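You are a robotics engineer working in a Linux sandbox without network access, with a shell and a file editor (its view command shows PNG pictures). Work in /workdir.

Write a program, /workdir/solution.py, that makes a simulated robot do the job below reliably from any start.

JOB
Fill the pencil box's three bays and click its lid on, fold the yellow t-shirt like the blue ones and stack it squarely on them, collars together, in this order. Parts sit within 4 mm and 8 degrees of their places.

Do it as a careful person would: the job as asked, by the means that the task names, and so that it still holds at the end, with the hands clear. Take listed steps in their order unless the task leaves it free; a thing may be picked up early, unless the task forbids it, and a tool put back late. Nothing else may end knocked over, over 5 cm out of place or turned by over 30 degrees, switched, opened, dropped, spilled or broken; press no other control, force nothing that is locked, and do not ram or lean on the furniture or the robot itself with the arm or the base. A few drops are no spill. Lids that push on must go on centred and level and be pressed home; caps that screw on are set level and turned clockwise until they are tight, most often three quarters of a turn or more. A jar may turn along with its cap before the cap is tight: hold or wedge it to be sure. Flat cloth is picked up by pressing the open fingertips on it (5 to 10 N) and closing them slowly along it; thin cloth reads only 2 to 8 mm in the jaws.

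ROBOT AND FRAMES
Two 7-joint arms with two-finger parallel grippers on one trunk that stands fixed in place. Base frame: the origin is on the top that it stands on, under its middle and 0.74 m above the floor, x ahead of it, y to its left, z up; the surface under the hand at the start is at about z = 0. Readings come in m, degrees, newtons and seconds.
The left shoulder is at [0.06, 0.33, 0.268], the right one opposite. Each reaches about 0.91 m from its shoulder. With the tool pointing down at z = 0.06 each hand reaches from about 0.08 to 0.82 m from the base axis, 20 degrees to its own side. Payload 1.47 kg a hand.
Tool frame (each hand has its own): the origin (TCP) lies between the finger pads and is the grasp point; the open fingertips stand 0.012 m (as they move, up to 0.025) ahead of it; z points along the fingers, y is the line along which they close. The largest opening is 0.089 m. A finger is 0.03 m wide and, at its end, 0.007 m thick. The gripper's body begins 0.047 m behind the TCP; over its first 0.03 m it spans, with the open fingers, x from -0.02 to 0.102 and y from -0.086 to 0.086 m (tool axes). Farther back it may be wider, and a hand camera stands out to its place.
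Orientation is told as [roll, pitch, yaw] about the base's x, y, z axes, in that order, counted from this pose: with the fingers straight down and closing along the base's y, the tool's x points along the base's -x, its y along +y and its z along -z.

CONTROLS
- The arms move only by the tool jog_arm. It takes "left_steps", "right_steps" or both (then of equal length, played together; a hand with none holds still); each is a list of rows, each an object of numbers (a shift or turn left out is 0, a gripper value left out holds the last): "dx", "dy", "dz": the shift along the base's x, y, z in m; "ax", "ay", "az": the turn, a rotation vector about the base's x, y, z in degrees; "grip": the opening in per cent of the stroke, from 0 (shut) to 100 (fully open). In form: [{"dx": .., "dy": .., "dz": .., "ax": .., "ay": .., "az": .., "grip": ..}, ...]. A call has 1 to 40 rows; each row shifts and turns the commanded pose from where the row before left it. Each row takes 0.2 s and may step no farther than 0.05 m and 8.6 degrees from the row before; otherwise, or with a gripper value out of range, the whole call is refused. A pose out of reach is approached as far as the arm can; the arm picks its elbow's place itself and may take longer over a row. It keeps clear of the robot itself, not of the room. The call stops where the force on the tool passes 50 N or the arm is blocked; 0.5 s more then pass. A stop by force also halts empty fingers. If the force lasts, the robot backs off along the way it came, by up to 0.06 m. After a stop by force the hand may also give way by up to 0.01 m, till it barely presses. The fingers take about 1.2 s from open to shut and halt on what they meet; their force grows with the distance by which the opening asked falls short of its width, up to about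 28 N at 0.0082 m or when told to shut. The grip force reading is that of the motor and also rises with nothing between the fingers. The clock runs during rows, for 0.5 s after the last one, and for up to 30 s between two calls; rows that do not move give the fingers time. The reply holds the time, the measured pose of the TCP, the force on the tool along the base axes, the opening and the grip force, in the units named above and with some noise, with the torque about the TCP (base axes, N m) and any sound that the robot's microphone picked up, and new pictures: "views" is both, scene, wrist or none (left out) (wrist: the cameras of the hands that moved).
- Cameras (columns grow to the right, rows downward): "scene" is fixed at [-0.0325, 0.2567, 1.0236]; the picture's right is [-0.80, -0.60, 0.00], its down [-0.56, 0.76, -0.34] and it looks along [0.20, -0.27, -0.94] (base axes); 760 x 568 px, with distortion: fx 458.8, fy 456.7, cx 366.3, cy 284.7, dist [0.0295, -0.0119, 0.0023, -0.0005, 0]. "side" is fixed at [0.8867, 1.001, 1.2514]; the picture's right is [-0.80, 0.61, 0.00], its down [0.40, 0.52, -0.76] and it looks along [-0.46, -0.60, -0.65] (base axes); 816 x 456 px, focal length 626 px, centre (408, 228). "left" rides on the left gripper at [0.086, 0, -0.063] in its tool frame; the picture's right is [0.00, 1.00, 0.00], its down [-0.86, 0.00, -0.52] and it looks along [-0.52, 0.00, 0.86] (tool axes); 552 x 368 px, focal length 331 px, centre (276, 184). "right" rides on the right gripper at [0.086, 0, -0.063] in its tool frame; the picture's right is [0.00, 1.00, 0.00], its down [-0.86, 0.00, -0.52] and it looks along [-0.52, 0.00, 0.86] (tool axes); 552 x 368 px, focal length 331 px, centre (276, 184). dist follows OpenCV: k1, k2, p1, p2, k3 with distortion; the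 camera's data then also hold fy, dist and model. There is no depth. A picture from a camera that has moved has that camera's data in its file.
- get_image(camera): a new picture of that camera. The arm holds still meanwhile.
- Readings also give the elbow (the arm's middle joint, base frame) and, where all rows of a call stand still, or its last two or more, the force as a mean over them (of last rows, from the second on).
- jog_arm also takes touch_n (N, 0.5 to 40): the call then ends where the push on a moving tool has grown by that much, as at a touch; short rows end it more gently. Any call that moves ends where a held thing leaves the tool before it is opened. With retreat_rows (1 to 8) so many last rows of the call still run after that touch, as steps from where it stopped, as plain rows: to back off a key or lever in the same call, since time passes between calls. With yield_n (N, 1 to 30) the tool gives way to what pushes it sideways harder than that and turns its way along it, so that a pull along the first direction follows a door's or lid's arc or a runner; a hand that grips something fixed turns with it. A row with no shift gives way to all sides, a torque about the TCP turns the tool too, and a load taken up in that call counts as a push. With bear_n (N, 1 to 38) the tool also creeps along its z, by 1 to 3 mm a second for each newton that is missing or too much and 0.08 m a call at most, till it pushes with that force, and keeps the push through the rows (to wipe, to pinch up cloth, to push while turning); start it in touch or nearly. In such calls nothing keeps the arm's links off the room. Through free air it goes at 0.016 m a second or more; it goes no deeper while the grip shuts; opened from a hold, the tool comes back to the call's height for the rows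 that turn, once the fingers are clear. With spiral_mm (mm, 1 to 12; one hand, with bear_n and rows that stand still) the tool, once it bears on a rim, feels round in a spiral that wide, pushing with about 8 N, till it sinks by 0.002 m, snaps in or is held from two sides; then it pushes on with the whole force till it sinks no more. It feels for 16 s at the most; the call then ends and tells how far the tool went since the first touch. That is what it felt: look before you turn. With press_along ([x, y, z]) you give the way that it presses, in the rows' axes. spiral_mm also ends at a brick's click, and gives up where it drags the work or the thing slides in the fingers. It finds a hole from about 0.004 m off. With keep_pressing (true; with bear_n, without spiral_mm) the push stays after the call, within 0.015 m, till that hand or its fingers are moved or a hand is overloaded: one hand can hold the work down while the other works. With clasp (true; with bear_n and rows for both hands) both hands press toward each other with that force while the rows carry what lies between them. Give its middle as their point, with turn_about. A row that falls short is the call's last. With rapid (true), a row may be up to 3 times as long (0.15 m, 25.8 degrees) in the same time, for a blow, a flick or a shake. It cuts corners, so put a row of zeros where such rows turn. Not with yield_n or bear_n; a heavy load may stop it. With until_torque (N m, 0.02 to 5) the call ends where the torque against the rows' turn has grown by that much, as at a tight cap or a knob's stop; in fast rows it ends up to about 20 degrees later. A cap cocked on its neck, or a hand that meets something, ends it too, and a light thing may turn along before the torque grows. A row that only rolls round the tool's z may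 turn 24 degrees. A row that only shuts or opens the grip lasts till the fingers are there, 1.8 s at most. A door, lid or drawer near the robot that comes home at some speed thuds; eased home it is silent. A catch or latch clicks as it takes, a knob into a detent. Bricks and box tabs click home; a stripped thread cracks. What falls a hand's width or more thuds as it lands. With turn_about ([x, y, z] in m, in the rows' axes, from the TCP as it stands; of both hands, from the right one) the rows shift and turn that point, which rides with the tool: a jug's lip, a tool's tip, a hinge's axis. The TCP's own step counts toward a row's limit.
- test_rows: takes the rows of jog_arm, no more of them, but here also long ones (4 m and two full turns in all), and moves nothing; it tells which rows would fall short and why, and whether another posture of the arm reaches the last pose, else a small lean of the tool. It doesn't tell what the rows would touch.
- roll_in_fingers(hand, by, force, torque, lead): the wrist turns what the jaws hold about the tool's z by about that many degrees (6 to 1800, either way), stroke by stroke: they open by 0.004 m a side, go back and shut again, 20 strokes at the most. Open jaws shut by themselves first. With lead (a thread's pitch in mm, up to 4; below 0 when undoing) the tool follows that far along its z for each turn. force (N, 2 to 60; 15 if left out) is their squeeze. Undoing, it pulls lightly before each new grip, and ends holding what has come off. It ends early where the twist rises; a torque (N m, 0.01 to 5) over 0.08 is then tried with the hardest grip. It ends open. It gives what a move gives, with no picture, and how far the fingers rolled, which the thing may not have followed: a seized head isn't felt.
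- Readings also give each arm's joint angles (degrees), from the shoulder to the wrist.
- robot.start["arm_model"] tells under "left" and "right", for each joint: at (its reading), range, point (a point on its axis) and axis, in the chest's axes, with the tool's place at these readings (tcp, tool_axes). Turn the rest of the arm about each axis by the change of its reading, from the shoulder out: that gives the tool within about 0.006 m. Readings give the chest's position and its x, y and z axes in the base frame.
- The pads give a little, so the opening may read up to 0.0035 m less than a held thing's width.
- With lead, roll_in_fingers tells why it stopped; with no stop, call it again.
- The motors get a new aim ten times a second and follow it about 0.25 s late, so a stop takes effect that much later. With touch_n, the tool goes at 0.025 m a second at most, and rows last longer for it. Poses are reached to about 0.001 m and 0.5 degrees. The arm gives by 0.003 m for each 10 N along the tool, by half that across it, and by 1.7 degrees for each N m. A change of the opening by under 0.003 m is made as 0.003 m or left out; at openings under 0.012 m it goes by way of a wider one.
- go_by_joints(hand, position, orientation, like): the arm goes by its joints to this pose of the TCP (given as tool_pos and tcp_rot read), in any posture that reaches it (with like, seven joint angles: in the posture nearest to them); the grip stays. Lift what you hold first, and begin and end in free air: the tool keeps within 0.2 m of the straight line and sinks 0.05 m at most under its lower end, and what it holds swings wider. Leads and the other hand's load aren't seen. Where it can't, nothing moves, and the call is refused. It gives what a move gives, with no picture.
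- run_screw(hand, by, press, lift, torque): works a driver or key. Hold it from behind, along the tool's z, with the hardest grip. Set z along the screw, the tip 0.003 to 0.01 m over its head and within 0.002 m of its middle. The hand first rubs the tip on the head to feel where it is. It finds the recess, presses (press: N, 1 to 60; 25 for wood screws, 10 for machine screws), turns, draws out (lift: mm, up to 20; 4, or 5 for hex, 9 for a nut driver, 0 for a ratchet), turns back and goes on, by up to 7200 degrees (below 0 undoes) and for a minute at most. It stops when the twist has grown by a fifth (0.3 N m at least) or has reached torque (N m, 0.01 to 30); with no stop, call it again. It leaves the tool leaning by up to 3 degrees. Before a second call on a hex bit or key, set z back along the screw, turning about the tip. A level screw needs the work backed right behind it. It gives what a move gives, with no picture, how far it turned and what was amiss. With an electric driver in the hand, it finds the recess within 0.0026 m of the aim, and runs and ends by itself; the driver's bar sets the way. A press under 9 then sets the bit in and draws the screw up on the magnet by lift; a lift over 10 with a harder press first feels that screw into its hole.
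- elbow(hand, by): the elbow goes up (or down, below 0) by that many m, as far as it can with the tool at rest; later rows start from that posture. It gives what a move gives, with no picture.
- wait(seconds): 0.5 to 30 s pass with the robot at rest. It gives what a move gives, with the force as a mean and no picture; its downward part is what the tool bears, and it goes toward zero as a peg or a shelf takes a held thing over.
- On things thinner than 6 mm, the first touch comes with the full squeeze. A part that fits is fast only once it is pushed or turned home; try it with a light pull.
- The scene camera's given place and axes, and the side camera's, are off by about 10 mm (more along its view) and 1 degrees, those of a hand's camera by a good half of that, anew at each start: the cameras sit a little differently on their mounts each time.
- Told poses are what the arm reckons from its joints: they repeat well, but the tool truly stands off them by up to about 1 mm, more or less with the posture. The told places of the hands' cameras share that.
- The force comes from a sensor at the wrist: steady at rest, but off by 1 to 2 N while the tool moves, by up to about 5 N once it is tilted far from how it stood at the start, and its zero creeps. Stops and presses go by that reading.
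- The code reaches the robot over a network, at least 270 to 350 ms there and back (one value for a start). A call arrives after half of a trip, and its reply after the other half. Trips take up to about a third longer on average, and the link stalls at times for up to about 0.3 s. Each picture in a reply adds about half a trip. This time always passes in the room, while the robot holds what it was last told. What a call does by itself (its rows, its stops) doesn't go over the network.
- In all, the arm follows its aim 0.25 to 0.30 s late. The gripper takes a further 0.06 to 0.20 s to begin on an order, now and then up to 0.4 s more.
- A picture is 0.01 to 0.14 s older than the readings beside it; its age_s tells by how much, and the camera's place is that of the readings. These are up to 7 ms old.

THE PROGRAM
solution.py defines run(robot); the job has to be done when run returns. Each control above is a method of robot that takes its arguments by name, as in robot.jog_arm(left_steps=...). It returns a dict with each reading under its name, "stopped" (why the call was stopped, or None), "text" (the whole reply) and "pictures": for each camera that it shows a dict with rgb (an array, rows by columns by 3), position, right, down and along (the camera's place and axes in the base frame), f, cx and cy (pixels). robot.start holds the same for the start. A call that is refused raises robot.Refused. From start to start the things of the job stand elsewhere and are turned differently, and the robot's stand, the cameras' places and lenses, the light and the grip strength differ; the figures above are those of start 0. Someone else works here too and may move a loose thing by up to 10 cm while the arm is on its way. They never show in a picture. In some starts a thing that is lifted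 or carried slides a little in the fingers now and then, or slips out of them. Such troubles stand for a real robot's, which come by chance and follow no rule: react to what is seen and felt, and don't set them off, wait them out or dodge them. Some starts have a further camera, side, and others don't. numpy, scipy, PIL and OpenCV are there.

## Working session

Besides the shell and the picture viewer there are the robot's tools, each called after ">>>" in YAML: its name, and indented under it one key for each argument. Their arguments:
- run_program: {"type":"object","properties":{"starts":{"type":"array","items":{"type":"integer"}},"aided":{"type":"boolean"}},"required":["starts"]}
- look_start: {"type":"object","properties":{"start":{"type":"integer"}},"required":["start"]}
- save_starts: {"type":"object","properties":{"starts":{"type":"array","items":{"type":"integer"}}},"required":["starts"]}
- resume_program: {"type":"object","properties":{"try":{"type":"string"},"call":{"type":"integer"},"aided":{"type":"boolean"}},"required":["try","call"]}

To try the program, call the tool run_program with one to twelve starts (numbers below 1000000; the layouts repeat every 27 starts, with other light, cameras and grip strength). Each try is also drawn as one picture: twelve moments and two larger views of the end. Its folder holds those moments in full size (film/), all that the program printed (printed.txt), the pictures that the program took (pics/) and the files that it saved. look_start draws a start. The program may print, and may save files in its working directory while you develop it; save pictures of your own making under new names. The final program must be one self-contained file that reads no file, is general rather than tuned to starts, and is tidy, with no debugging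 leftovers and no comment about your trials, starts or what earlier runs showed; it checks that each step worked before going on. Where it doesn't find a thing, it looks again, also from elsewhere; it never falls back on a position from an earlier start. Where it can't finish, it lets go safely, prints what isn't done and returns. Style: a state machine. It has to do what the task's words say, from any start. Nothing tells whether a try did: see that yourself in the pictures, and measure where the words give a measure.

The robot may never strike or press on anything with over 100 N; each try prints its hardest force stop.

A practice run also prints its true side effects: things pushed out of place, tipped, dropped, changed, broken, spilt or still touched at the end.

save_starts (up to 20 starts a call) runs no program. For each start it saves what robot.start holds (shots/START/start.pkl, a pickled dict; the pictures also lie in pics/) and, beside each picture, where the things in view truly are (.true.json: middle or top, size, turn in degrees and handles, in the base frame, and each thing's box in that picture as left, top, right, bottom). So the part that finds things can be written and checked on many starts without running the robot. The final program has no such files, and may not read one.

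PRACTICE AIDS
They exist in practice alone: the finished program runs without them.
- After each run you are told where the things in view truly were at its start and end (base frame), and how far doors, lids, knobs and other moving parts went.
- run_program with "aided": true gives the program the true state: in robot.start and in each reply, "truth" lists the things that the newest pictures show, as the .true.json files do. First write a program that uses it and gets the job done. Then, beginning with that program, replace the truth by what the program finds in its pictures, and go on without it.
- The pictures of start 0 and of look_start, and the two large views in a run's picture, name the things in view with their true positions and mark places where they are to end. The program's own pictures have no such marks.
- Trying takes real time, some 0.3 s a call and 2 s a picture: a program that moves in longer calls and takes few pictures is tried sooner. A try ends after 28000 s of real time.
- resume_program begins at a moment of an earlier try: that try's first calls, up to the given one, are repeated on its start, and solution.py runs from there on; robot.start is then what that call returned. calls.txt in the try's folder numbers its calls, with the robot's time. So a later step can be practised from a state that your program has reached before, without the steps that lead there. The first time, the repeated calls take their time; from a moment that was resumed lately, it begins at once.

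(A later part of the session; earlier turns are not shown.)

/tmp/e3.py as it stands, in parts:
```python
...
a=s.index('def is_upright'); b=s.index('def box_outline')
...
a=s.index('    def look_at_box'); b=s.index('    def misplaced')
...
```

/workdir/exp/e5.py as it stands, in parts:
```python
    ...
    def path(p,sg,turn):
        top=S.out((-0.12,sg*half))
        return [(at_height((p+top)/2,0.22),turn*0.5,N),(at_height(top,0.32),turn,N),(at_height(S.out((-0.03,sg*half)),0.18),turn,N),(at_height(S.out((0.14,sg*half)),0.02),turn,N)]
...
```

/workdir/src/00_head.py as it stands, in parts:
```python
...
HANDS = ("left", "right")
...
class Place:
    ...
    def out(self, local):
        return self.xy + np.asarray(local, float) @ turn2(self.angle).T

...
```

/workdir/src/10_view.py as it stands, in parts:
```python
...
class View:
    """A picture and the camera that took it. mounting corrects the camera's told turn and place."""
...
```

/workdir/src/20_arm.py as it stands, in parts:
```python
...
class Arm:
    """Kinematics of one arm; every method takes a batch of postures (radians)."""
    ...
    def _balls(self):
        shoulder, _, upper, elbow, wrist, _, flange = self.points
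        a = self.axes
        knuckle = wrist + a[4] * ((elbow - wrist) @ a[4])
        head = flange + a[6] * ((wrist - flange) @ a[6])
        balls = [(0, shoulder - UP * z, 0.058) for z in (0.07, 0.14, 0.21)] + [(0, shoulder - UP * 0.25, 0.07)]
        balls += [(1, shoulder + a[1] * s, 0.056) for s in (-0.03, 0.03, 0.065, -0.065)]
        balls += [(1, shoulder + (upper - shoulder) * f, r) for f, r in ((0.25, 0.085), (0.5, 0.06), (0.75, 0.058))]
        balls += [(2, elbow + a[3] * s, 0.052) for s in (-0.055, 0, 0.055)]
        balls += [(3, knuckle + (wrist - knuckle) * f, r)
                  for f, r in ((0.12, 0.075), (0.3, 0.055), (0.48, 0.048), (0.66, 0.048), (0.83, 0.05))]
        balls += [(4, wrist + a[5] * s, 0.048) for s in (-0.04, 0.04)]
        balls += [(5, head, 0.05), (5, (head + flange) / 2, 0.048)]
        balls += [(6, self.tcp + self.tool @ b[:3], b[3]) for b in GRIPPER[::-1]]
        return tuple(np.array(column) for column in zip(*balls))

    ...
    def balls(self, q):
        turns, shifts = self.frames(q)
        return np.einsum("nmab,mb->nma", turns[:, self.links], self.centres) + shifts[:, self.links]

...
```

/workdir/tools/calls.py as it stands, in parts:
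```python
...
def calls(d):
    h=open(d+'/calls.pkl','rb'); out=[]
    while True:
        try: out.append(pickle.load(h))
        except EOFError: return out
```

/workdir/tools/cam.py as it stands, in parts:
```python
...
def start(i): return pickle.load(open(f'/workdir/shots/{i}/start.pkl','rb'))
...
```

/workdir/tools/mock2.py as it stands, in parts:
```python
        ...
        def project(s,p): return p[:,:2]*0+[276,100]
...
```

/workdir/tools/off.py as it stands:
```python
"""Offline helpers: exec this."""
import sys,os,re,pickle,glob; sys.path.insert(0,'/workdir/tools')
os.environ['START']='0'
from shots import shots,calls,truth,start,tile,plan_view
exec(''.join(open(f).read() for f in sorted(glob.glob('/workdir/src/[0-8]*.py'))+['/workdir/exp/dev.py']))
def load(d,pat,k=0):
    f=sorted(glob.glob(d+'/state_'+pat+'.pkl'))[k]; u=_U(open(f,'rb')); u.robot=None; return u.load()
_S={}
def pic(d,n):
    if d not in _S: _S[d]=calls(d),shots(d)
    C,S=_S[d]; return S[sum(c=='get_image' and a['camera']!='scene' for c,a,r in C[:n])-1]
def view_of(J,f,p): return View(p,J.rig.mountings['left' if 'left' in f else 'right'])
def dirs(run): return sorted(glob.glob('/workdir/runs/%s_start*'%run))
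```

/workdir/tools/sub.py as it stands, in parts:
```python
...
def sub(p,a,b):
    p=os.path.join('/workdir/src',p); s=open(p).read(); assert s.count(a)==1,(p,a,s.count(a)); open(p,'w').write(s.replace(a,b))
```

```bash
cd /workdir && cat tools/mock2.py tools/jq.py exp/dev.py exp/side.py; cat tools/mock.py
```

```text
"""Dry run of the cloth chain with drawn shapes."""
import sys,os,time
os.environ['OMP_NUM_THREADS']='1'; os.environ['OPENBLAS_NUM_THREADS']='1'
import numpy as np
sys.path.insert(0,'/workdir/tools')
from mock import Mock
from cam import truth
import cv2
for i in sys.argv[1:]:
    os.environ['START']=i; print('=====',i); t0=time.time()
    G={'__name__':'sol'}; exec(open('/workdir/solution.py').read(),G); Place=G['Place']; L=G['Laundry']; J=G['Job']; T=truth(int(i)%27)
    class V:
        def __init__(s,poly): s.poly=poly
        def mask(s,c): return None
        def blobs(s,*a): return []
        def project(s,p): return p[:,:2]*0+[276,100]
        def sample(s,im,grid):
            o=grid[0,0,:2]; d=grid[0,1,0]-o[0]; m=np.zeros(grid.shape[:2],np.uint8); cv2.fillPoly(m,[((s.poly-o)/d).astype(np.int32)],1); return m
    def see(self,outline,distance,z=0.004):
        G['look'](self.rig,G['at_height'](outline,z),distance); v=job.visits
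        if v['fetch']==1: poly=G['ring'](np.array(T['yellow t-shirt']['centre'][:2]),0.1)[:,:2]
        elif not v['smooth']: poly=Place(self.middle,self.bench.angle+np.radians(0 if self.gate else -50)).out(np.array([(-.16,-.03),(-.09,-.1),(.02,-.11),(.09,0),(.125,.055),(.06,.11),(-.06,.06)])+[.012,.004])
        elif v['square_up']==1: poly=Place(self.frame.out((0.01,0.015)),self.frame.angle-0.15).out([(-.11,-.09),(.11,-.09),(.11,.09),(-.11,.09)])
        elif v['line_up']: poly=self.frame.out([(-.11,-.09),(.11,-.09),(.11,.09),(-.11,.09)])
        else:
            P=G['SHIRT'].copy()
            if v['smooth']==1: P[:,0]=np.minimum(P[:,0],0.3)+0.07
            if v['fold_sides']>1: P[:,1]=np.minimum(P[:,1],0.09)
            if v['fold_sides']>2: P[:,1]=np.maximum(P[:,1],-0.09)
            poly=self.frame.out(P)
        sh=G['Shape'](V(poly),poly.mean(0),z); self.middle=sh.middle; return sh
    L.see=see
    def lap(self,near):
        G['look'](self.rig,G['ring'](near,0.17,0.048),0.36)
        t=T.get('folded t-shirt'); self.set_pile(Place(t['centre'],np.radians(t['yaw']+90)) if t else Place(job.desk.bench.out((0.97,0.19)),job.desk.bench.angle+np.pi/2)); return True
    L.look_at_pile=lap
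    def search(self,names):
        b=[t for n,t in T.items() if 'board' in n and 'shirt' not in n]
        rng=np.random.default_rng(int(i))
        self.board=Place(np.array(b[0]['centre'][:2] if b else self.board.xy)+rng.normal(0,0.004,2),self.board.angle)
    G['Desk'].search=search; J.calibrate=lambda s:'find_pile'; J.refit_bench=lambda s,v:None
    job=J(Mock(int(i)%27,G)); job.run(); print('cpu',time.time()-t0)
"""jq.py run start first last : joints and clearance for calls"""
exec(open('/workdir/tools/off.py').read())
d='/workdir/runs/%s_start%s'%tuple(sys.argv[1:3]); C=calls(d); a0,a1=map(int,sys.argv[3:5]); n=0
fs=[f for f in sorted(glob.glob(d+'/state_*')) if int(os.path.basename(f)[6:9])<=a0]; rig=load(d,os.path.basename(fs[-1])[6:-4]).rig
for l in open(d+'/log.txt'):
    m=re.match(r'  #(\d+) \w+ real',l); k=re.match(r'  #(\d+)',l)
    if k: num=int(k.group(1))
    elif not n: num=0
    if m: n+=1
    if not a0<=num<=a1: continue
    if not m: print(l.strip()[:160]); continue
    c,a,r=C[n-1]
    for h in HANDS:
        if a.get('hand')==h or h+'_steps' in a:
            q=np.radians(r[h+'_joint angles'])[None]; arm=rig.arms[h]; b=arm.balls(q)[0]; mv=arm.links>0
            w=np.array([(b[mv,:2]@nn-o-arm.radii[mv]) for nn,o in rig.walls])
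            print(num,c[:3],h[0],len(a.get(h+'_steps',[])),np.degrees(q[0]).round().astype(int).tolist(),'like',np.round(a.get('like',[])).astype(int).tolist(),r[h+'_tool_pos'],'clr %.3f wall %.3f'%(rig.clearance(h,q,None)[0],w.min()),np.unravel_index(w.argmin(),w.shape),'sl %.2f'%arm.slouch(q)[0],(r.get('stopped') or '')[:70])

# ======== development wrapper
import time, pickle, os, sys, builtins, traceback
np.set_printoptions(precision=3,suppress=True,legacy='1.25',linewidth=250)
_T0=time.time(); MOCK='START' in os.environ
_LOG=sys.stdout if MOCK else open('log.txt','w',buffering=1)
def log(*a): builtins.print(*a,file=_LOG)
START=int(os.environ['START']) if MOCK else int(os.getcwd().split('start')[-1].split('_')[0])
Place.__repr__=lambda s:'(%.3f, %.3f, %.1f)'%(*s.xy,np.degrees(wrap(s.angle)))
Item.__repr__=lambda s:s.name
_call=Rig.call; _n=[0]; FILM=[False]
def _logged(self,control,**a):
    t=time.time(); _n[0]+=1
    try: r=_call(self,control,**a)
    except Setback as e:
        log('  #%d'%_n[0],e); raise
    if MOCK: return r
    hs=[h for h in HANDS if a.get('hand')==h or h+'_steps' in a]
    log('  #%d %s real %.1f (%.0f) t=%s'%(_n[0],control,time.time()-t,time.time()-_T0,r.get('time_s')),(r.get('stopped') or '')[:90],*[(h[0],r[h+'_tool_pos'],r[h+'_wrist_force'],r[h+'_gripper_width']) for h in hs if h+'_tool_pos' in r])
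    if r.get('heard'): log('HEARD',_n[0],r['heard'])
    with open('calls.pkl','ab') as f: pickle.dump((control,a,{k:v for k,v in r.items() if k!='pictures'}),f)
    return r
Rig.call=_logged
def tap(cls,name,tag,after=None):
    f=getattr(cls,name) if cls else globals()[name]
    def g(*a,**k):
        r=f(*a,**k); log(tag,*(after(r,*a,**k) if after else [r])); return r
    if cls: setattr(cls,name,g)
    else: globals()[name]=g
class _P(pickle.Pickler):
    def persistent_id(s,o):
        if o is s.robot: return 'robot'
        if isinstance(o,type) and o.__module__==Job.__module__: return o.__name__
class _U(pickle.Unpickler):
    def persistent_load(s,i): return s.robot if i=='robot' else globals()[i]
def _state(name):
    f=getattr(Job,name)
    def g(self):
        log('STATE',name,self.visits[name],'call',_n[0],'real %.0f'%(time.time()-_T0),'t',self.rig.now.get('time_s'))
        if not MOCK:
            with open('state_%03d_%s.pkl'%(_n[0],name),'wb') as o: p=_P(o); p.robot=self.rig.robot; now=self.rig.now; self.rig.now=None; p.dump(self); self.rig.now=now
        try: return f(self)
        except Setback as e: log('SETBACK',name,e); raise
        except Exception: log('ERROR',traceback.format_exc()); raise
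    setattr(Job,name,g)
for _name in Job.STATES: _state(_name)
def rel(a,b): return '(%.3f, %.3f, %.1f)'%(*b.into(a.xy),np.degrees(wrap(a.angle-b.angle)))
tap(None,'plan_strokes','PLANS',lambda plans,rig,strokes:[[(p.hand[0],round(float(p.cost),1),int(np.degrees(wrap(angle_of(p.poses[1][1][:,1])+np.pi/2-k.ridge,np.pi))),[int(np.degrees(np.arccos(min(1,-a[2,2])))) for _,a in p.poses[2:-1]]) for p,k in zip(plans,strokes)]])
tap(None,'find_bench','BENCH',lambda b,*a:[b.into((0,0)),round(np.degrees(b.angle),1)]); tap(None,'find_board','BOARD'); tap(Desk,'pull_away','PULL',lambda r,d,i:[i])
tap(Desk,'feel_top','TOP',lambda r,*a:['%.4f'%r]); tap(Desk,'press_lid','LIDTOP',lambda r,*a:['%.4f'%r]); tap(Desk,'misplaced','MISPLACED')
tap(Shape,'is_spread','SPREAD',lambda r,s,f:[r,s.flanks(f,0.03,0.13),'area %.3f'%s.area,s.whole])
tap(Shape,'is_flat','FLAT',lambda r,s,f:[r,s.collar(f).tolist() and s.collar(f).ravel()])
tap(None,'side_fold','SIDE',lambda r,f,p,t:[p]); tap(None,'half_fold','HALF',lambda r,f,p,l:[p,'%.3f'%l])
tap(Shape,'packet','PACKET',lambda r,s,f:[r[0],r[1],'%.3f'%(s.area/r[1].prod()),s.whole])
tap(None,'pile_place','PILE',lambda r,p:[r,rectangle(p,0.3)[1]])
tap(Laundry,'misfit','ONPILE',lambda r,L:['%.3f'%r,rel(L.frame,L.pile),L.size])
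tap(None,'tugging','TUG',lambda r,f,*a:[f.into(r.point),f.into(r.waypoints[0][0])])
tap(None,'spreading','CUFF',lambda r,c,s,bed:[rel(c,bed)])
def resume(robot,path):
    with open(path,'rb') as f: u=_U(f); u.robot=robot; job=u.load()
    job.rig.now={}; n=int(os.path.basename(path)[6:9])
    with open(os.path.dirname(path)+'/calls.pkl','rb') as f:
        for _ in range(n-sum('was refused' in l and l.startswith('  #') and int(l.split()[0][1:])<=n for l in open(os.path.dirname(path)+'/log.txt'))): job.rig.now.update(pickle.load(f)[2])
    job.rig.now.update(robot.start); name=os.path.basename(path)[10:-4]; job.visits[name]-=1; job.visits['survey']=0
    Job.survey=lambda self:name; job.desk.foiled={}
    return job
tap(Desk,'move_by_feel','ASIDE',lambda r,d,p,g:[g,g.hold,'lean',int(np.degrees(np.arccos(min(1,-p.poses[1][1][2,2]))))])
tap(Desk,'close_look','UPRIGHT',lambda r,d,h,i:[i,r])
_run=run
def run(robot):
    job=Job(robot); job.run()
    L=job.laundry
    if L and L.pile and not MOCK:
        for a in (0.6,-2.2):
            with suppress(Setback):
                look(job.rig,ring(L.pile.xy,0.12,0.05),0.3,slant=heading(L.pile.angle+a)*1.3); log('SLANT')
"""Kinematic stand-in for the robot: checks that a script plans and runs."""
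import sys,os,runpy,numpy as np
sys.path.insert(0,'/workdir/tools')
from cam import start,truth
from scipy.spatial.transform import Rotation
class Mock:
    class Refused(Exception): pass
    def __init__(s,i,G):
        s.start=start(i); s.start['truth']=list(truth(i).values()); s.G=G
        s.arms={h:G['Arm'](s.start['arm_model'][h],np.array(s.start['chest position'])) for h in('left','right')}
        s.q={h:np.radians(s.start[h+'_joint angles']) for h in s.arms}; s.w={h:.0888 for h in s.arms}; s.t=0
    def reply(s,stopped=None):
        r=dict(stopped=stopped,text='',time_s=round(s.t,1),truth=s.start['truth'],pictures=s.start['pictures'])
        for h,a in s.arms.items():
            p,R=a.pose(s.q[h][None])
            r[h+'_tool_pos']=p[0].round(4).tolist(); r[h+'_tcp_rot']=Rotation.from_matrix(R[0]@np.diag([-1.,1,-1])).as_euler('xyz',degrees=True).tolist()
            r[h+'_joint angles']=np.degrees(s.q[h]).round(1).tolist(); r[h+'_gripper_width']=s.w[h]; r[h+'_wrist_force']=[0,0,0]
        return r
    def jog_arm(s,left_steps=None,right_steps=None,touch_n=None,**k):
        for h,rows in(('left',left_steps),('right',right_steps)):
            if not rows: continue
            a=s.arms[h];p,R=a.pose(s.q[h][None]);p,R=p[0],R[0]
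            for r in rows:
                p=p+[r.get(x,0) for x in('dx','dy','dz')];R=Rotation.from_rotvec([r.get(x,0) for x in('ax','ay','az')],degrees=True).as_matrix()@R
                if touch_n: p[2]=max(p[2],0.022)
                q,m=a.solve(s.q[h][None],(p,R),5);s.q[h]=q[0];s.t+=.2
                if m[0]>.003: print('FALLS SHORT',p)
                if 'grip' in r: s.w[h]=max(.004,r['grip']*.000888)
        s.t+=.9
        return s.reply()
    def go_by_joints(s,hand,position,orientation,like):
        s.t+=1+np.abs(np.radians(like)-s.q[hand]).max(); s.q[hand]=np.radians(like); return s.reply()
    def get_image(s,camera): s.t+=.6; return s.reply()
    def test_rows(s,**k): return s.reply()
    def wait(s,seconds): s.t+=seconds; return s.reply()
if __name__=='__main__':
  for i in sys.argv[1:]:
    os.environ['START']=i; print('=====',i)
    G=runpy.run_path('/workdir/solution.py')
    try: G['run'](Mock(int(i)%27,G))
    except G['Setback'] as e: print('SETBACK',e)
```

```bash
cd /workdir && grep -h BENCH runs/032_start1101/log.txt | sort | uniq -c; for d in runs/0*_start21 runs/0*_start48; do echo $d; grep -h BENCH $d/log.txt | sort | uniq -c; done 2>/dev/null | head -40; grep -n "block\|SETBACK" runs/032_start1101/log.txt | head -12 | cut -c1-200
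```

```text
      1 BENCH [0.36  0.378] 135.2
      1 BENCH [0.392 0.362] 135.2
     10 BENCH [0.392 0.366] 135.2
      1 BENCH [0.393 0.361] 134.8
     10 BENCH [0.393 0.366] 135.2
      1 BENCH [0.396 0.362] 135.2
      7 BENCH [0.396 0.363] 135.8
      5 BENCH [0.4   0.363] 135.8
      1 BENCH [0.4   0.364] 135.8
runs/006_start21
runs/022_start21
      1 BENCH [0.359 0.366] 135.5
runs/028_start21
      1 BENCH [0.34  0.355] 135.5
      1 BENCH [0.375 0.374] 133.0
      1 BENCH [0.382 0.373] 133.0
      1 BENCH [0.386 0.37 ] 133.5
      2 BENCH [0.386 0.373] 133.0
      1 BENCH [0.392 0.363] 135.5
      1 BENCH [0.393 0.363] 135.5
      1 BENCH [0.394 0.364] 134.0
      1 BENCH [0.397 0.366] 135.0
runs/029_start21
      1 BENCH [0.34  0.355] 135.5
      7 BENCH [0.382 0.371] 133.5
      1 BENCH [0.382 0.373] 133.0
      1 BENCH [0.382 0.373] 134.5
      1 BENCH [0.392 0.363] 135.5
      2 BENCH [0.393 0.362] 135.0
      1 BENCH [0.393 0.363] 135.5
      3 BENCH [0.393 0.364] 135.5
      2 BENCH [0.393 0.366] 135.0
      1 BENCH [0.394 0.363] 135.0
      1 BENCH [0.397 0.363] 135.5
      1 BENCH [0.397 0.366] 135.0
      1 BENCH [0.397 0.369] 134.5
runs/012_start48
71:SETBACK fill the eraser is not properly in the fingers
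73:  #60 jog_arm real 3.1 (150) t=106.0 stopped in row 4 (right hand): the arm was blocked (forearm on something outside); the com ('r', [0.1745, -0.2991, 0.0707], [0.8, -0.4, 0.9], 0.0248)
81:SETBACK fill the hands cannot reach the work as it lies
82:  #64 jog_arm real 21.1 (201) t=137.1 stopped in row 3 (right hand): the arm was blocked (forearm on something outside); the com ('r', [0.1713, -0.3011, 0.0839], [0.7, -0.6, 0.8], 0.0248)
90:SETBACK fill the hands cannot reach the work as it lies
91:  #68 jog_arm real 20.7 (249) t=165.8 stopped in row 2 (right hand): the arm was blocked (forearm on something outside); the com ('r', [0.1703, -0.3019, 0.0997], [0.9, -0.6, 0.8], 0.0248)
99:SETBACK fill the hands cannot reach the work as it lies
108:SETBACK fill the hands cannot reach the work as it lies
116:SETBACK fill the hands cannot reach the work as it lies
124:SETBACK fill the hands cannot reach the work as it lies
132:SETBACK fill the hands cannot reach the work as it lies
140:SETBACK fill the hands cannot reach the work as it lies
```

```bash
cd /workdir && grep -l "blocked" runs/0[12]*/log.txt runs/03*/log.txt 2>/dev/null | while read f; do echo $f; grep "real.*blocked" $f | cut -c1-150 | head -3; done | head -60
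```

```text
runs/017_start0/log.txt
  #22 go_by_joints real 3.2 (331) t=47.8 stopped (right hand): the arm was blocked (forearm on something outside); the commanded po ('r', [-0.0667, -0
runs/018_start1/log.txt
  #59 jog_arm real 13.2 (849) t=133.2 stopped in row 4 (right hand): the arm was blocked; the commanded pose is now the measured ('l', [-0.1803, 0.257
runs/018_start12/log.txt
  #68 jog_arm real 35.2 (869) t=149.0 stopped in row 9 (left hand): the arm was blocked; the commanded pose is now the measured  ('l', [0.2122, 0.2056
runs/018_start4/log.txt
  #63 jog_arm real 7.9 (822) t=145.1 stopped in row 2 (right hand): the arm was blocked (forearm on the robot's body); the comm ('l', [-0.2347, 0.2181
  #64 go_by_joints real 18.8 (841) t=146.9 stopped (right hand): the arm was blocked (forearm on the robot's body); the commanded pos ('l', [-0.2665, 
runs/018_start8/log.txt
  #77 jog_arm real 23.9 (1014) t=177.6 stopped in row 9 (right hand): the arm was blocked (forearm on the robot's body); the comm ('l', [-0.1481, 0.22
  #78 jog_arm real 5.0 (1019) t=178.5 stopped in row 1 (right hand): the arm was blocked (forearm on the robot's body); the comm ('l', [-0.1493, 0.225
runs/028_start33/log.txt
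  #233 jog_arm real 2.9 (584) t=407.0 stopped in row 1 (right hand): the arm was blocked (upper arm on something outside); the c ('r', [-0.0671, -0.25
runs/028_start5/log.txt
  #116 jog_arm real 1.4 (303) t=202.6 stopped in row 2 (right hand): the arm was blocked (arm near the robot's body); the comman ('r', [0.2539, -0.234
runs/031_start17/log.txt
  #575 jog_arm real 1.6 (1355) t=972.0 stopped in row 3 (left hand): the arm was blocked (arm near the robot's body); the command ('l', [0.3932, 0.525
runs/032_start1087/log.txt
  #263 jog_arm real 76.0 (2188) t=499.6 stopped in row 11 (right hand): the arm was blocked (upper arm on something outside); the  ('l', [-0.488, 0.32
runs/032_start1101/log.txt
  #60 jog_arm real 3.1 (150) t=106.0 stopped in row 4 (right hand): the arm was blocked (forearm on something outside); the com ('r', [0.1745, -0.2991
  #64 jog_arm real 21.1 (201) t=137.1 stopped in row 3 (right hand): the arm was blocked (forearm on something outside); the com ('r', [0.1713, -0.301
  #68 jog_arm real 20.7 (249) t=165.8 stopped in row 2 (right hand): the arm was blocked (forearm on something outside); the com ('r', [0.1703, -0.301
```

```bash
cd /workdir && python3 tools/jq.py 032 1101 50 68 2>&1 | cut -c1-220; python3 tools/jq.py 032 1087 256 264 2>&1 | cut -c1-220;  python3 tools/jq.py 028 33 231 234 2>&1 | cut -c1-220
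```

```text
50 go_ r 0 [36, -36, -37, 163, -12, 73, 27] like [38, -37, -40, 163, -13, 74, 29] [0.2203, -0.3065, 0.1125] clr 0.022 wall 0.022 (1, 7) sl 0.00 
51 jog r 1 [36, -36, -37, 163, -12, 73, 27] like [] [0.2203, -0.3064, 0.1123] clr 0.022 wall 0.022 (1, 7) sl 0.00 
53 jog r 1 [36, -35, -37, 163, -12, 73, 27] like [] [0.221, -0.3065, 0.1124] clr 0.025 wall 0.025 (1, 7) sl 0.00 
54 jog r 2 [33, -36, -38, 175, -15, 62, 28] like [] [0.1738, -0.2969, 0.0564] clr 0.020 wall 0.020 (1, 7) sl 0.00 
55 jog r 1 [33, -36, -38, 175, -15, 62, 28] like [] [0.1746, -0.2964, 0.0563] clr 0.021 wall 0.021 (1, 7) sl 0.00 
56 jog r 1 [33, -35, -38, 175, -15, 62, 28] like [] [0.1751, -0.297, 0.0554] clr 0.022 wall 0.023 (1, 7) sl 0.00 
57 jog r 7 [35, -29, -40, 176, -14, 55, 26] like [] [0.175, -0.2969, 0.0371] clr 0.022 wall 0.047 (1, 7) sl 0.00 
58 jog r 3 [35, -30, -39, 176, -14, 55, 26] like [] [0.175, -0.2968, 0.0371] clr 0.022 wall 0.046 (1, 7) sl 0.00 
SETBACK fill the eraser is not properly in the fingers
59 jog r 1 [35, -30, -39, 176, -14, 55, 26] like [] [0.175, -0.2968, 0.0371] clr 0.022 wall 0.046 (1, 7) sl 0.00 
60 jog r 4 [28, -39, -31, 175, -12, 66, 27] like [] [0.1745, -0.2991, 0.0707] clr 0.014 wall 0.014 (1, 7) sl 0.00 stopped in row 4 (right hand): the arm was blocked (forearm on somethi
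STATE overview 3 call 60 real 150 t 106.0
61 go_ l 0 [-15, 12, 70, 83, 11, 108, -122] like [-16, 12, 71, 83, 11, 108, -121] [0.2827, -0.027, 0.4079] clr 0.211 wall 0.211 (0, 17) sl 0.00 
62 jog l 1 [-15, 12, 70, 83, 11, 108, -122] like [] [0.2832, -0.0268, 0.408] clr 0.211 wall 0.211 (0, 17) sl 0.00 
BOARD (0.202, -0.062, 136.3)
BENCH [0.396 0.363] 135.8
STATE fill 2 call 63 real 156 t 109.0
SETBACK fill the hands cannot reach the work as it lies
64 jog r 3 [24, -40, -24, 174, -8, 71, 25] like [] [0.1713, -0.3011, 0.0839] clr 0.013 wall 0.013 (1, 7) sl 0.00 stopped in row 3 (right hand): the arm was blocked (forearm on somethi
STATE overview 4 call 64 real 201 t 137.1
65 go_ l 0 [-15, 13, 70, 82, 11, 108, -121] like [-15, 13, 70, 82, 11, 109, -121] [0.2855, -0.0264, 0.408] clr 0.209 wall 0.209 (0, 17) sl 0.00 
66 jog l 1 [-15, 13, 70, 82, 11, 108, -121] like [] [0.2853, -0.0265, 0.4081] clr 0.210 wall 0.210 (0, 17) sl 0.00 
BOARD (0.202, -0.062, 136.5)
BENCH [0.392 0.366] 135.2
STATE fill 3 call 67 real 206 t 139.5
SETBACK fill the hands cannot reach the work as it lies
68 jog r 2 [19, -42, -16, 173, -4, 75, 22] like [] [0.1703, -0.3019, 0.0997] clr 0.015 wall 0.015 (1, 7) sl 0.00 stopped in row 2 (right hand): the arm was blocked (forearm on somethi
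STATE overview 5 call 68 real 249 t 165.8
#256 go_by_joints was refused: it found no way there; nothing moved
257 jog r 2 [-29, -59, 116, 80, 48, 72, -34] like [] [-0.1484, 0.2683, 0.1081] clr 0.041 wall 0.121 (1, 3) sl 0.09 
258 jog r 2 [-33, -64, 114, 73, 58, 77, -34] like [] [-0.1578, 0.2824, 0.0938] clr 0.041 wall 0.120 (1, 3) sl 0.11 
259 go_ l 0 [49, -25, 135, 117, 24, 48, -41] like [49, -24, 135, 117, 23, 47, -40] [-0.4466, 0.3883, 0.0938] clr 0.126 wall 0.238 (2, 21) sl 0.00 
260 jog l 1 [49, -24, 135, 117, 24, 48, -41] like [] [-0.4463, 0.3885, 0.0941] clr 0.126 wall 0.238 (2, 21) sl 0.00 
260 jog r 1 [-33, -64, 114, 73, 58, 77, -34] like [] [-0.1583, 0.2826, 0.0941] clr 0.041 wall 0.120 (1, 3) sl 0.11 
261 jog l 4 [45, -33, 141, 118, 32, 40, -46] like [] [-0.4465, 0.389, 0.0278] clr 0.060 wall 0.237 (2, 21) sl 0.00 
261 jog r 4 [-34, -69, 118, 75, 61, 71, -35] like [] [-0.1589, 0.2828, 0.0278] clr 0.056 wall 0.120 (1, 3) sl 0.14 
262 jog l 3 [45, -33, 141, 118, 32, 40, -46] like [] [-0.4483, 0.3881, 0.0276] clr 0.059 wall 0.237 (2, 21) sl 0.00 
262 jog r 3 [-33, -69, 118, 75, 62, 71, -35] like [] [-0.16, 0.2832, 0.0273] clr 0.056 wall 0.120 (1, 3) sl 0.14 
263 jog l 13 [7, -53, 152, 76, 43, 90, -62] like [] [-0.488, 0.3209, 0.0482] clr 0.048 wall 0.123 (1, 17) sl 0.08 stopped in row 11 (right hand): the arm was blocked (upper arm on some
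263 jog r 13 [17, -44, 111, 130, 128, 27, -86] like [] [-0.2515, 0.1241, 0.0926] clr -0.022 wall -0.022 (1, 9) sl 0.02 stopped in row 11 (right hand): the arm was blocked (upper arm on some
264 jog l 10 [46, -32, 139, 118, 32, 42, -46] like [] [-0.4465, 0.3891, 0.0364] clr 0.068 wall 0.237 (2, 21) sl 0.00 
264 jog r 10 [-35, -66, 121, 75, 57, 70, -34] like [] [-0.1581, 0.2832, 0.036] clr 0.046 wall 0.120 (1, 3) sl 0.13 
231 go_ r 0 [62, -26, 61, 101, -5, 158, 136] like [65, -24, 60, 101, -3, 159, 140] [-0.0685, -0.2568, 0.4762] clr 0.027 wall 0.027 (1, 9) sl 0.00 
#232 go_by_joints was refused: it found no way there; nothing moved
233 jog r 3 [50, -38, 65, 102, -13, 156, 113] like [] [-0.0671, -0.2554, 0.4767] clr -0.027 wall -0.027 (1, 10) sl 0.02 stopped in row 1 (right hand): the arm was blocked (upper arm on somet
SETBACK overview stopped in row 1 (right hand): the arm was blocked (upper arm on something outside); the commanded pose is now the measured one
STATE overview 11 call 233 real 584 t 407.0
234 go_ l 0 [72, -32, -16, 124, 6, 64, -35] like [75, -32, -18, 124, 5, 64, -34] [0.2732, -0.0175, 0.408] clr 0.227 wall 0.341 (0, 21) sl 0.00 
```

```bash
cd /workdir && cat tools/off.py; ls runs/032_start1101/ runs/032_start1101/film | head -40; ls shots/21/pics
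```

```text
"""Offline helpers: exec this."""
import sys,os,re,pickle,glob; sys.path.insert(0,'/workdir/tools')
os.environ['START']='0'
from shots import shots,calls,truth,start,tile,plan_view
exec(''.join(open(f).read() for f in sorted(glob.glob('/workdir/src/[0-8]*.py'))+['/workdir/exp/dev.py']))
def load(d,pat,k=0):
    f=sorted(glob.glob(d+'/state_'+pat+'.pkl'))[k]; u=_U(open(f,'rb')); u.robot=None; return u.load()
_S={}
def pic(d,n):
    if d not in _S: _S[d]=calls(d),shots(d)
    C,S=_S[d]; return S[sum(c=='get_image' and a['camera']!='scene' for c,a,r in C[:n])-1]
def view_of(J,f,p): return View(p,J.rig.mountings['left' if 'left' in f else 'right'])
def dirs(run): return sorted(glob.glob('/workdir/runs/%s_start*'%run))
runs/032_start1101/:
calls.pkl
calls.txt
film
film.png
log.txt
pics
printed.txt
solution.py
state_000_survey.pkl
state_003_overview.pkl
state_006_calibrate.pkl
state_034_overview.pkl
state_041_fill.pkl
state_060_overview.pkl
state_063_fill.pkl
state_064_overview.pkl
state_067_fill.pkl
state_068_overview.pkl
state_071_fill.pkl
state_072_overview.pkl
state_075_fill.pkl
state_075_overview.pkl
state_078_fill.pkl
state_078_overview.pkl
state_081_fill.pkl
state_081_overview.pkl
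state_084_fill.pkl
state_084_overview.pkl
state_087_fill.pkl
state_087_overview.pkl
state_090_fill.pkl
state_090_overview.pkl
state_093_fill.pkl
state_093_overview.pkl
state_096_fill.pkl
state_096_overview.pkl
state_099_fill.pkl
state_099_overview.pkl
state_102_fill.pkl
000_left.json
000_left.png
000_left.true.json
000_right.json
000_right.png
000_right.true.json
000_scene.json
000_scene.png
000_scene.true.json
000_side.json
000_side.png
000_side.true.json
```

```bash
cd /workdir && cat > /tmp/elb.py <<'E'
exec(open('/workdir/tools/off.py').read())
ims=[]
for s in range(27):
    st=start(s)
    for cam in ('scene',):
        if cam not in st['pictures']: continue
        v=View(st['pictures'][cam],np.zeros(6))
        for h in HANDS:
            arm=Arm(st['arm_model'][h],np.array(st['chest position'])); q=np.radians(st[h+'_joint angles'])[None]
            b=arm.balls(q)[0]; e=b[arm.links==2][1]; c=v.project(e[None])[0]
            H,W=st['pictures'][cam]['rgb'].shape[:2]
            if not (110<c[0]<W-110 and 110<c[1]<H-110): continue
            im=cv2.resize(st['pictures'][cam]['rgb'],None,fx=2,fy=2,interpolation=cv2.INTER_CUBIC)
            for k,(p,r) in enumerate(zip(b,arm.radii)):
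                if arm.links[k] in (2,3):
                    u=v.project(p[None])[0]*2; rr=st['pictures'][cam]['f']*r/((p-v.position)@np.array(st['pictures'][cam]['along']))*2
                    cv2.circle(im,(int(u[0]),int(u[1])),int(rr),(255,0,0) if k==11 else (0,255,0) if arm.links[k]==2 else (0,128,255),1)
            x,y=(c*2).astype(int); ims.append(im[y-220:y+220,x-220:x+220])
print(len(ims)); ims=ims[::max(1,len(ims)//6)][:6]
cv2.imwrite('/workdir/view/a.png',np.vstack([np.hstack(ims[:3]),np.hstack(ims[3:6])])[...,::-1])
E
rm -f view/a.png; python3 /tmp/elb.py
```

```text
9
```

View /workdir/view/a.png

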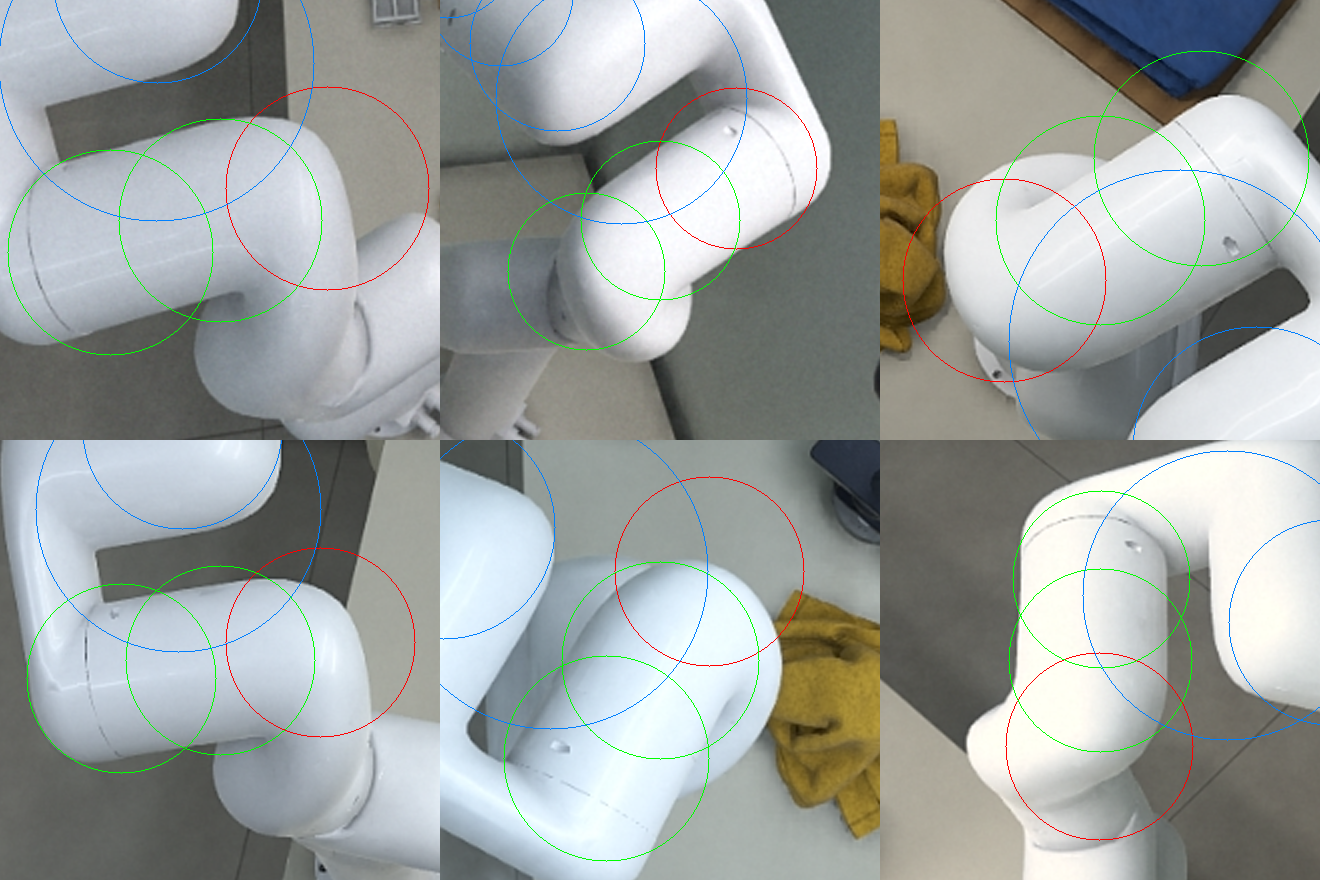

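```bash
cd /workdir && cp -r src src_bak32 && cat > /tmp/e.py <<'E'
import sys; sys.path.insert(0,'/workdir/tools')
from sub import sub
sub('20_arm.py','''        balls += [(2, elbow + a[3] * s, 0.052) for s in (-0.055, 0, 0.055)]
''','''        plate = a[3] * np.sign(shoulder[1])  # the side of the elbow that carries the forearm
        balls += [(2, elbow + plate * s, 0.052) for s in (-0.04, 0.018, 0.076)]
        balls += [(3, (elbow + knuckle) / 2 + plate * 0.068, 0.045)]
''')
E
python3 /tmp/e.py; cat tools/sub.py; python3 tools/jq.py 032 1101 50 68 2>&1 | grep "^[0-9]* ... r"| cut -c1-160; python3 tools/jq.py 032 1087 263 263 2>&1 | cut -c1-160;  python3 tools/jq.py 028 33 233 233 2>&1 | cut -c1-160; sed -i 's/k==11/k==13/' /tmp/elb.py; rm -f view/a.png; python3 /tmp/elb.py
```

```text
import os
def sub(p,a,b):
    p=os.path.join('/workdir/src',p); s=open(p).read(); assert s.count(a)==1,(p,a,s.count(a)); open(p,'w').write(s.replace(a,b))
50 go_ r 0 [36, -36, -37, 163, -12, 73, 27] like [38, -37, -40, 163, -13, 74, 29] [0.2203, -0.3065, 0.1125] clr 0.022 wall 0.022 (1, 7) sl 0.00 
51 jog r 1 [36, -36, -37, 163, -12, 73, 27] like [] [0.2203, -0.3064, 0.1123] clr 0.022 wall 0.022 (1, 7) sl 0.00 
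53 jog r 1 [36, -35, -37, 163, -12, 73, 27] like [] [0.221, -0.3065, 0.1124] clr 0.025 wall 0.025 (1, 7) sl 0.00 
54 jog r 2 [33, -36, -38, 175, -15, 62, 28] like [] [0.1738, -0.2969, 0.0564] clr 0.020 wall 0.020 (1, 7) sl 0.00 
55 jog r 1 [33, -36, -38, 175, -15, 62, 28] like [] [0.1746, -0.2964, 0.0563] clr 0.021 wall 0.021 (1, 7) sl 0.00 
56 jog r 1 [33, -35, -38, 175, -15, 62, 28] like [] [0.1751, -0.297, 0.0554] clr 0.022 wall 0.023 (1, 7) sl 0.00 
57 jog r 7 [35, -29, -40, 176, -14, 55, 26] like [] [0.175, -0.2969, 0.0371] clr 0.022 wall 0.047 (1, 7) sl 0.00 
58 jog r 3 [35, -30, -39, 176, -14, 55, 26] like [] [0.175, -0.2968, 0.0371] clr 0.022 wall 0.046 (1, 7) sl 0.00 
59 jog r 1 [35, -30, -39, 176, -14, 55, 26] like [] [0.175, -0.2968, 0.0371] clr 0.022 wall 0.046 (1, 7) sl 0.00 
60 jog r 4 [28, -39, -31, 175, -12, 66, 27] like [] [0.1745, -0.2991, 0.0707] clr 0.014 wall 0.014 (1, 7) sl 0.00 stopped in row 4 (right hand): the arm was blo
64 jog r 3 [24, -40, -24, 174, -8, 71, 25] like [] [0.1713, -0.3011, 0.0839] clr 0.013 wall 0.013 (1, 7) sl 0.00 stopped in row 3 (right hand): the arm was bloc
68 jog r 2 [19, -42, -16, 173, -4, 75, 22] like [] [0.1703, -0.3019, 0.0997] clr 0.015 wall 0.015 (1, 7) sl 0.00 stopped in row 2 (right hand): the arm was bloc
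263 jog l 13 [7, -53, 152, 76, 43, 90, -62] like [] [-0.488, 0.3209, 0.0482] clr 0.048 wall 0.123 (1, 17) sl 0.08 stopped in row 11 (right hand): the arm was bl
263 jog r 13 [17, -44, 111, 130, 128, 27, -86] like [] [-0.2515, 0.1241, 0.0926] clr -0.022 wall -0.022 (1, 9) sl 0.02 stopped in row 11 (right hand): the arm w
233 jog r 3 [50, -38, 65, 102, -13, 156, 113] like [] [-0.0671, -0.2554, 0.4767] clr -0.027 wall -0.027 (1, 10) sl 0.02 stopped in row 1 (right hand): the arm w
SETBACK overview stopped in row 1 (right hand): the arm was blocked (upper arm on something outside); the commanded pose is now the measured one
STATE overview 11 call 233 real 584 t 407.0
9
```

View /workdir/view/a.png

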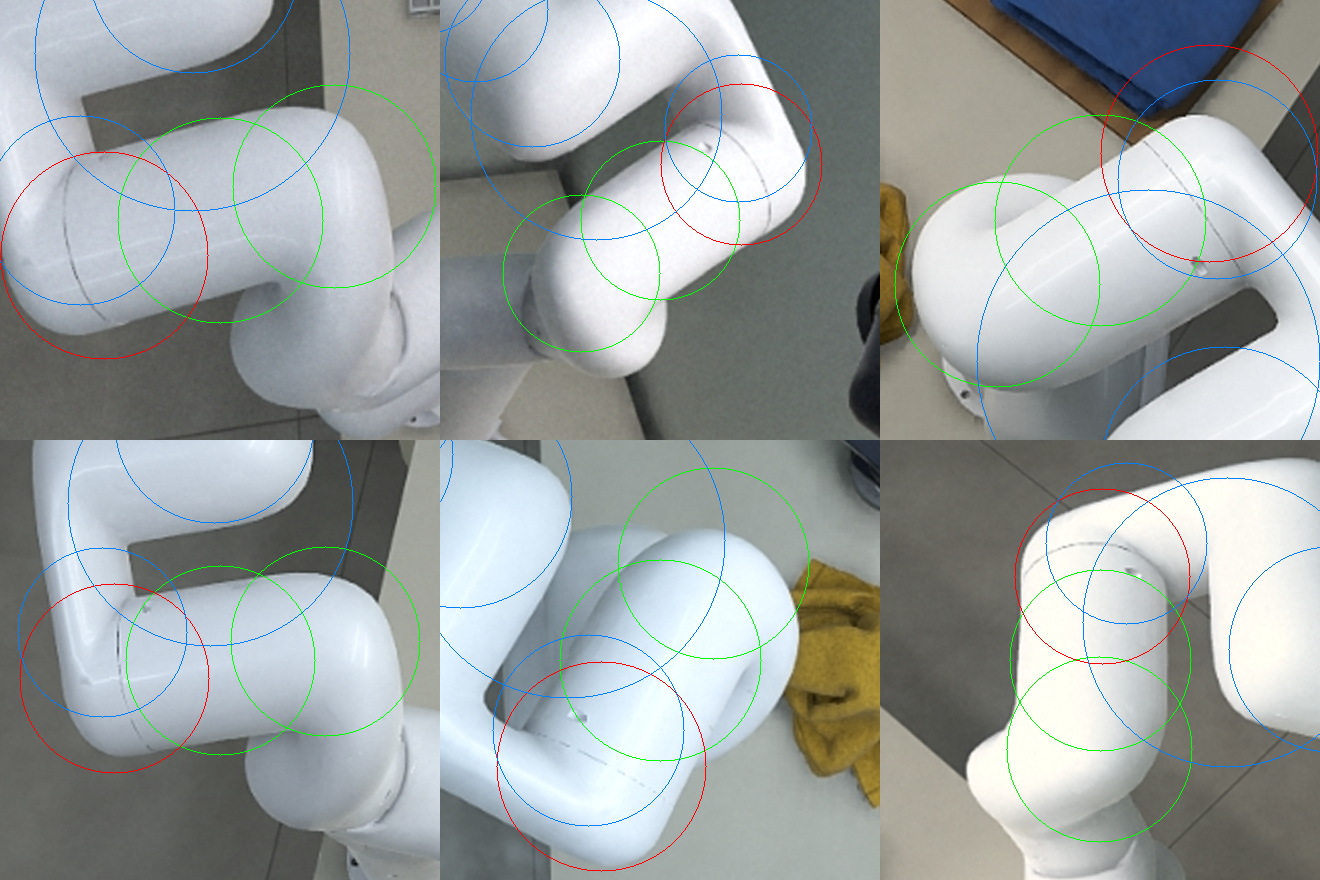

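```bash
cd /workdir && python3 - <<'E'
p='/workdir/tools/off.py'; s=open(p).read()
s=s.replace("u.robot=None; return u.load()","u.robot=None; J=u.load()\n    for a in J.rig.arms.values(): a.links,a.centres,a.radii=a._balls()\n    return J")
open(p,'w').write(s)
p='/workdir/exp/dev.py'; s=open(p).read()
s=s.replace("    job.rig.now={}; n=","    for a in job.rig.arms.values(): a.links,a.centres,a.radii=a._balls()\n    job.rig.now={}; n=")
open(p,'w').write(s)
E
python3 tools/jq.py 032 1101 50 68 2>&1 | grep "^[0-9]* ... r"| cut -c1-140; python3 tools/jq.py 032 1087 263 263 2>&1 | cut -c1-140;  python3 tools/jq.py 028 33 233 233 2>&1 | cut -c1-140 | head -1
cat > /tmp/w.py <<'E'
exec(open('/workdir/tools/off.py').read())
# least wall gap and self gap per run without contact
for run in ('024','028','029','031','032'):
  for d in dirs(run):
    try: rig=load(d,'*',-1).rig
    except Exception as e: continue
    C=calls(d); out=[]
    for h in HANDS:
        q=np.radians([r[h+'_joint angles'] for c,a,r in C if h+'_joint angles' in r]); arm=rig.arms[h]; b=arm.balls(q); mv=arm.links>0
        w=np.array([(b[:,mv,:2]@nn-o-arm.radii[mv]) for nn,o in rig.walls])
        bb=b[:,mv]; rr=arm.radii[mv]; outer=arm.links[mv]>3
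        ts=(np.linalg.norm(bb[:, :4, None] - bb[:, None, outer], axis=-1) - rr[0] - rr[outer]).min((1,2))
        if w.min()<0.01 or ts.min()<0.015: out.append('%s wall %.3f %s self %.3f'%(h,w.min(),np.unravel_index(w.argmin(),w.shape),ts.min()))
    if out: print(os.path.basename(d),*out)
E
python3 /tmp/w.py
```

```text
50 go_ r 0 [36, -36, -37, 163, -12, 73, 27] like [38, -37, -40, 163, -13, 74, 29] [0.2203, -0.3065, 0.1125] clr 0.009 wall 0.009 (1, 9) sl 0
51 jog r 1 [36, -36, -37, 163, -12, 73, 27] like [] [0.2203, -0.3064, 0.1123] clr 0.009 wall 0.009 (1, 9) sl 0.00 
53 jog r 1 [36, -35, -37, 163, -12, 73, 27] like [] [0.221, -0.3065, 0.1124] clr 0.012 wall 0.012 (1, 9) sl 0.00 
54 jog r 2 [33, -36, -38, 175, -15, 62, 28] like [] [0.1738, -0.2969, 0.0564] clr 0.007 wall 0.007 (1, 9) sl 0.00 
55 jog r 1 [33, -36, -38, 175, -15, 62, 28] like [] [0.1746, -0.2964, 0.0563] clr 0.007 wall 0.007 (1, 9) sl 0.00 
56 jog r 1 [33, -35, -38, 175, -15, 62, 28] like [] [0.1751, -0.297, 0.0554] clr 0.009 wall 0.009 (1, 9) sl 0.00 
57 jog r 7 [35, -29, -40, 176, -14, 55, 26] like [] [0.175, -0.2969, 0.0371] clr 0.022 wall 0.032 (1, 9) sl 0.00 
58 jog r 3 [35, -30, -39, 176, -14, 55, 26] like [] [0.175, -0.2968, 0.0371] clr 0.022 wall 0.032 (1, 9) sl 0.00 
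59 jog r 1 [35, -30, -39, 176, -14, 55, 26] like [] [0.175, -0.2968, 0.0371] clr 0.022 wall 0.032 (1, 9) sl 0.00 
60 jog r 4 [28, -39, -31, 175, -12, 66, 27] like [] [0.1745, -0.2991, 0.0707] clr 0.001 wall 0.001 (1, 9) sl 0.00 stopped in row 4 (right ha
64 jog r 3 [24, -40, -24, 174, -8, 71, 25] like [] [0.1713, -0.3011, 0.0839] clr 0.000 wall 0.000 (1, 9) sl 0.00 stopped in row 3 (right han
68 jog r 2 [19, -42, -16, 173, -4, 75, 22] like [] [0.1703, -0.3019, 0.0997] clr 0.002 wall 0.002 (1, 9) sl 0.00 stopped in row 2 (right han
263 jog l 13 [7, -53, 152, 76, 43, 90, -62] like [] [-0.488, 0.3209, 0.0482] clr 0.048 wall 0.123 (1, 18) sl 0.08 stopped in row 11 (right h
263 jog r 13 [17, -44, 111, 130, 128, 27, -86] like [] [-0.2515, 0.1241, 0.0926] clr -0.011 wall -0.011 (1, 7) sl 0.02 stopped in row 11 (ri
233 jog r 3 [50, -38, 65, 102, -13, 156, 113] like [] [-0.0671, -0.2554, 0.4767] clr -0.027 wall -0.027 (1, 11) sl 0.02 stopped in row 1 (ri
024_start25 right wall -0.017 (1, 191, 11) self 0.059
024_start62 left wall 0.056 (1, 237, 26) self 0.014
024_start65 left wall 0.055 (1, 245, 26) self 0.012
024_start66 left wall 0.145 (0, 6, 18) self 0.003
024_start67 left wall 0.036 (0, 81, 22) self -0.016
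024_start70 right wall 0.010 (1, 246, 11) self 0.069
028_start12 left wall 0.051 (0, 189, 29) self -0.008
028_start13 left wall 0.026 (0, 341, 22) self -0.013
028_start21 right wall -0.005 (0, 3, 10) self 0.033
028_start33 right wall -0.031 (1, 173, 11) self 0.009
028_start5 right wall 0.022 (1, 5, 9) self 0.004
029_start12 left wall 0.077 (0, 77, 30) self -0.009
029_start13 left wall 0.049 (0, 59, 29) self -0.010
029_start17 left wall 0.033 (0, 201, 30) self -0.009
029_start22 right wall 0.060 (0, 2, 20) self 0.005
029_start23 right wall 0.007 (0, 215, 16) self 0.053
029_start26 left wall 0.149 (0, 24, 25) self 0.012
029_start5 left wall 0.179 (0, 6, 18) self 0.010
031_start17 left wall 0.044 (0, 247, 30) self -0.010
031_start3 right wall 0.005 (0, 413, 18) self 0.007
031_start39 left wall 0.131 (0, 229, 26) self -0.009
031_start40 left wall 0.031 (0, 220, 18) self -0.006
031_start5 left wall 0.183 (0, 7, 18) self 0.005
031_start53 left wall 0.059 (0, 445, 30) self 0.011
031_start7 right wall 0.014 (0, 241, 9) self -0.010
032_start1080 right wall 0.011 (1, 308, 9) self 0.015
032_start1086 left wall 0.064 (1, 249, 25) self -0.002
032_start1087 left wall 0.066 (1, 247, 26) self 0.015 right wall -0.011 (1, 217, 7) self 0.075
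032_start1093 left wall 0.030 (0, 36, 29) self -0.006
032_start1097 left wall 0.031 (1, 266, 26) self 0.015
032_start1098 left wall 0.061 (1, 220, 25) self 0.012
032_start1101 right wall -0.015 (1, 51, 9) self 0.025
```

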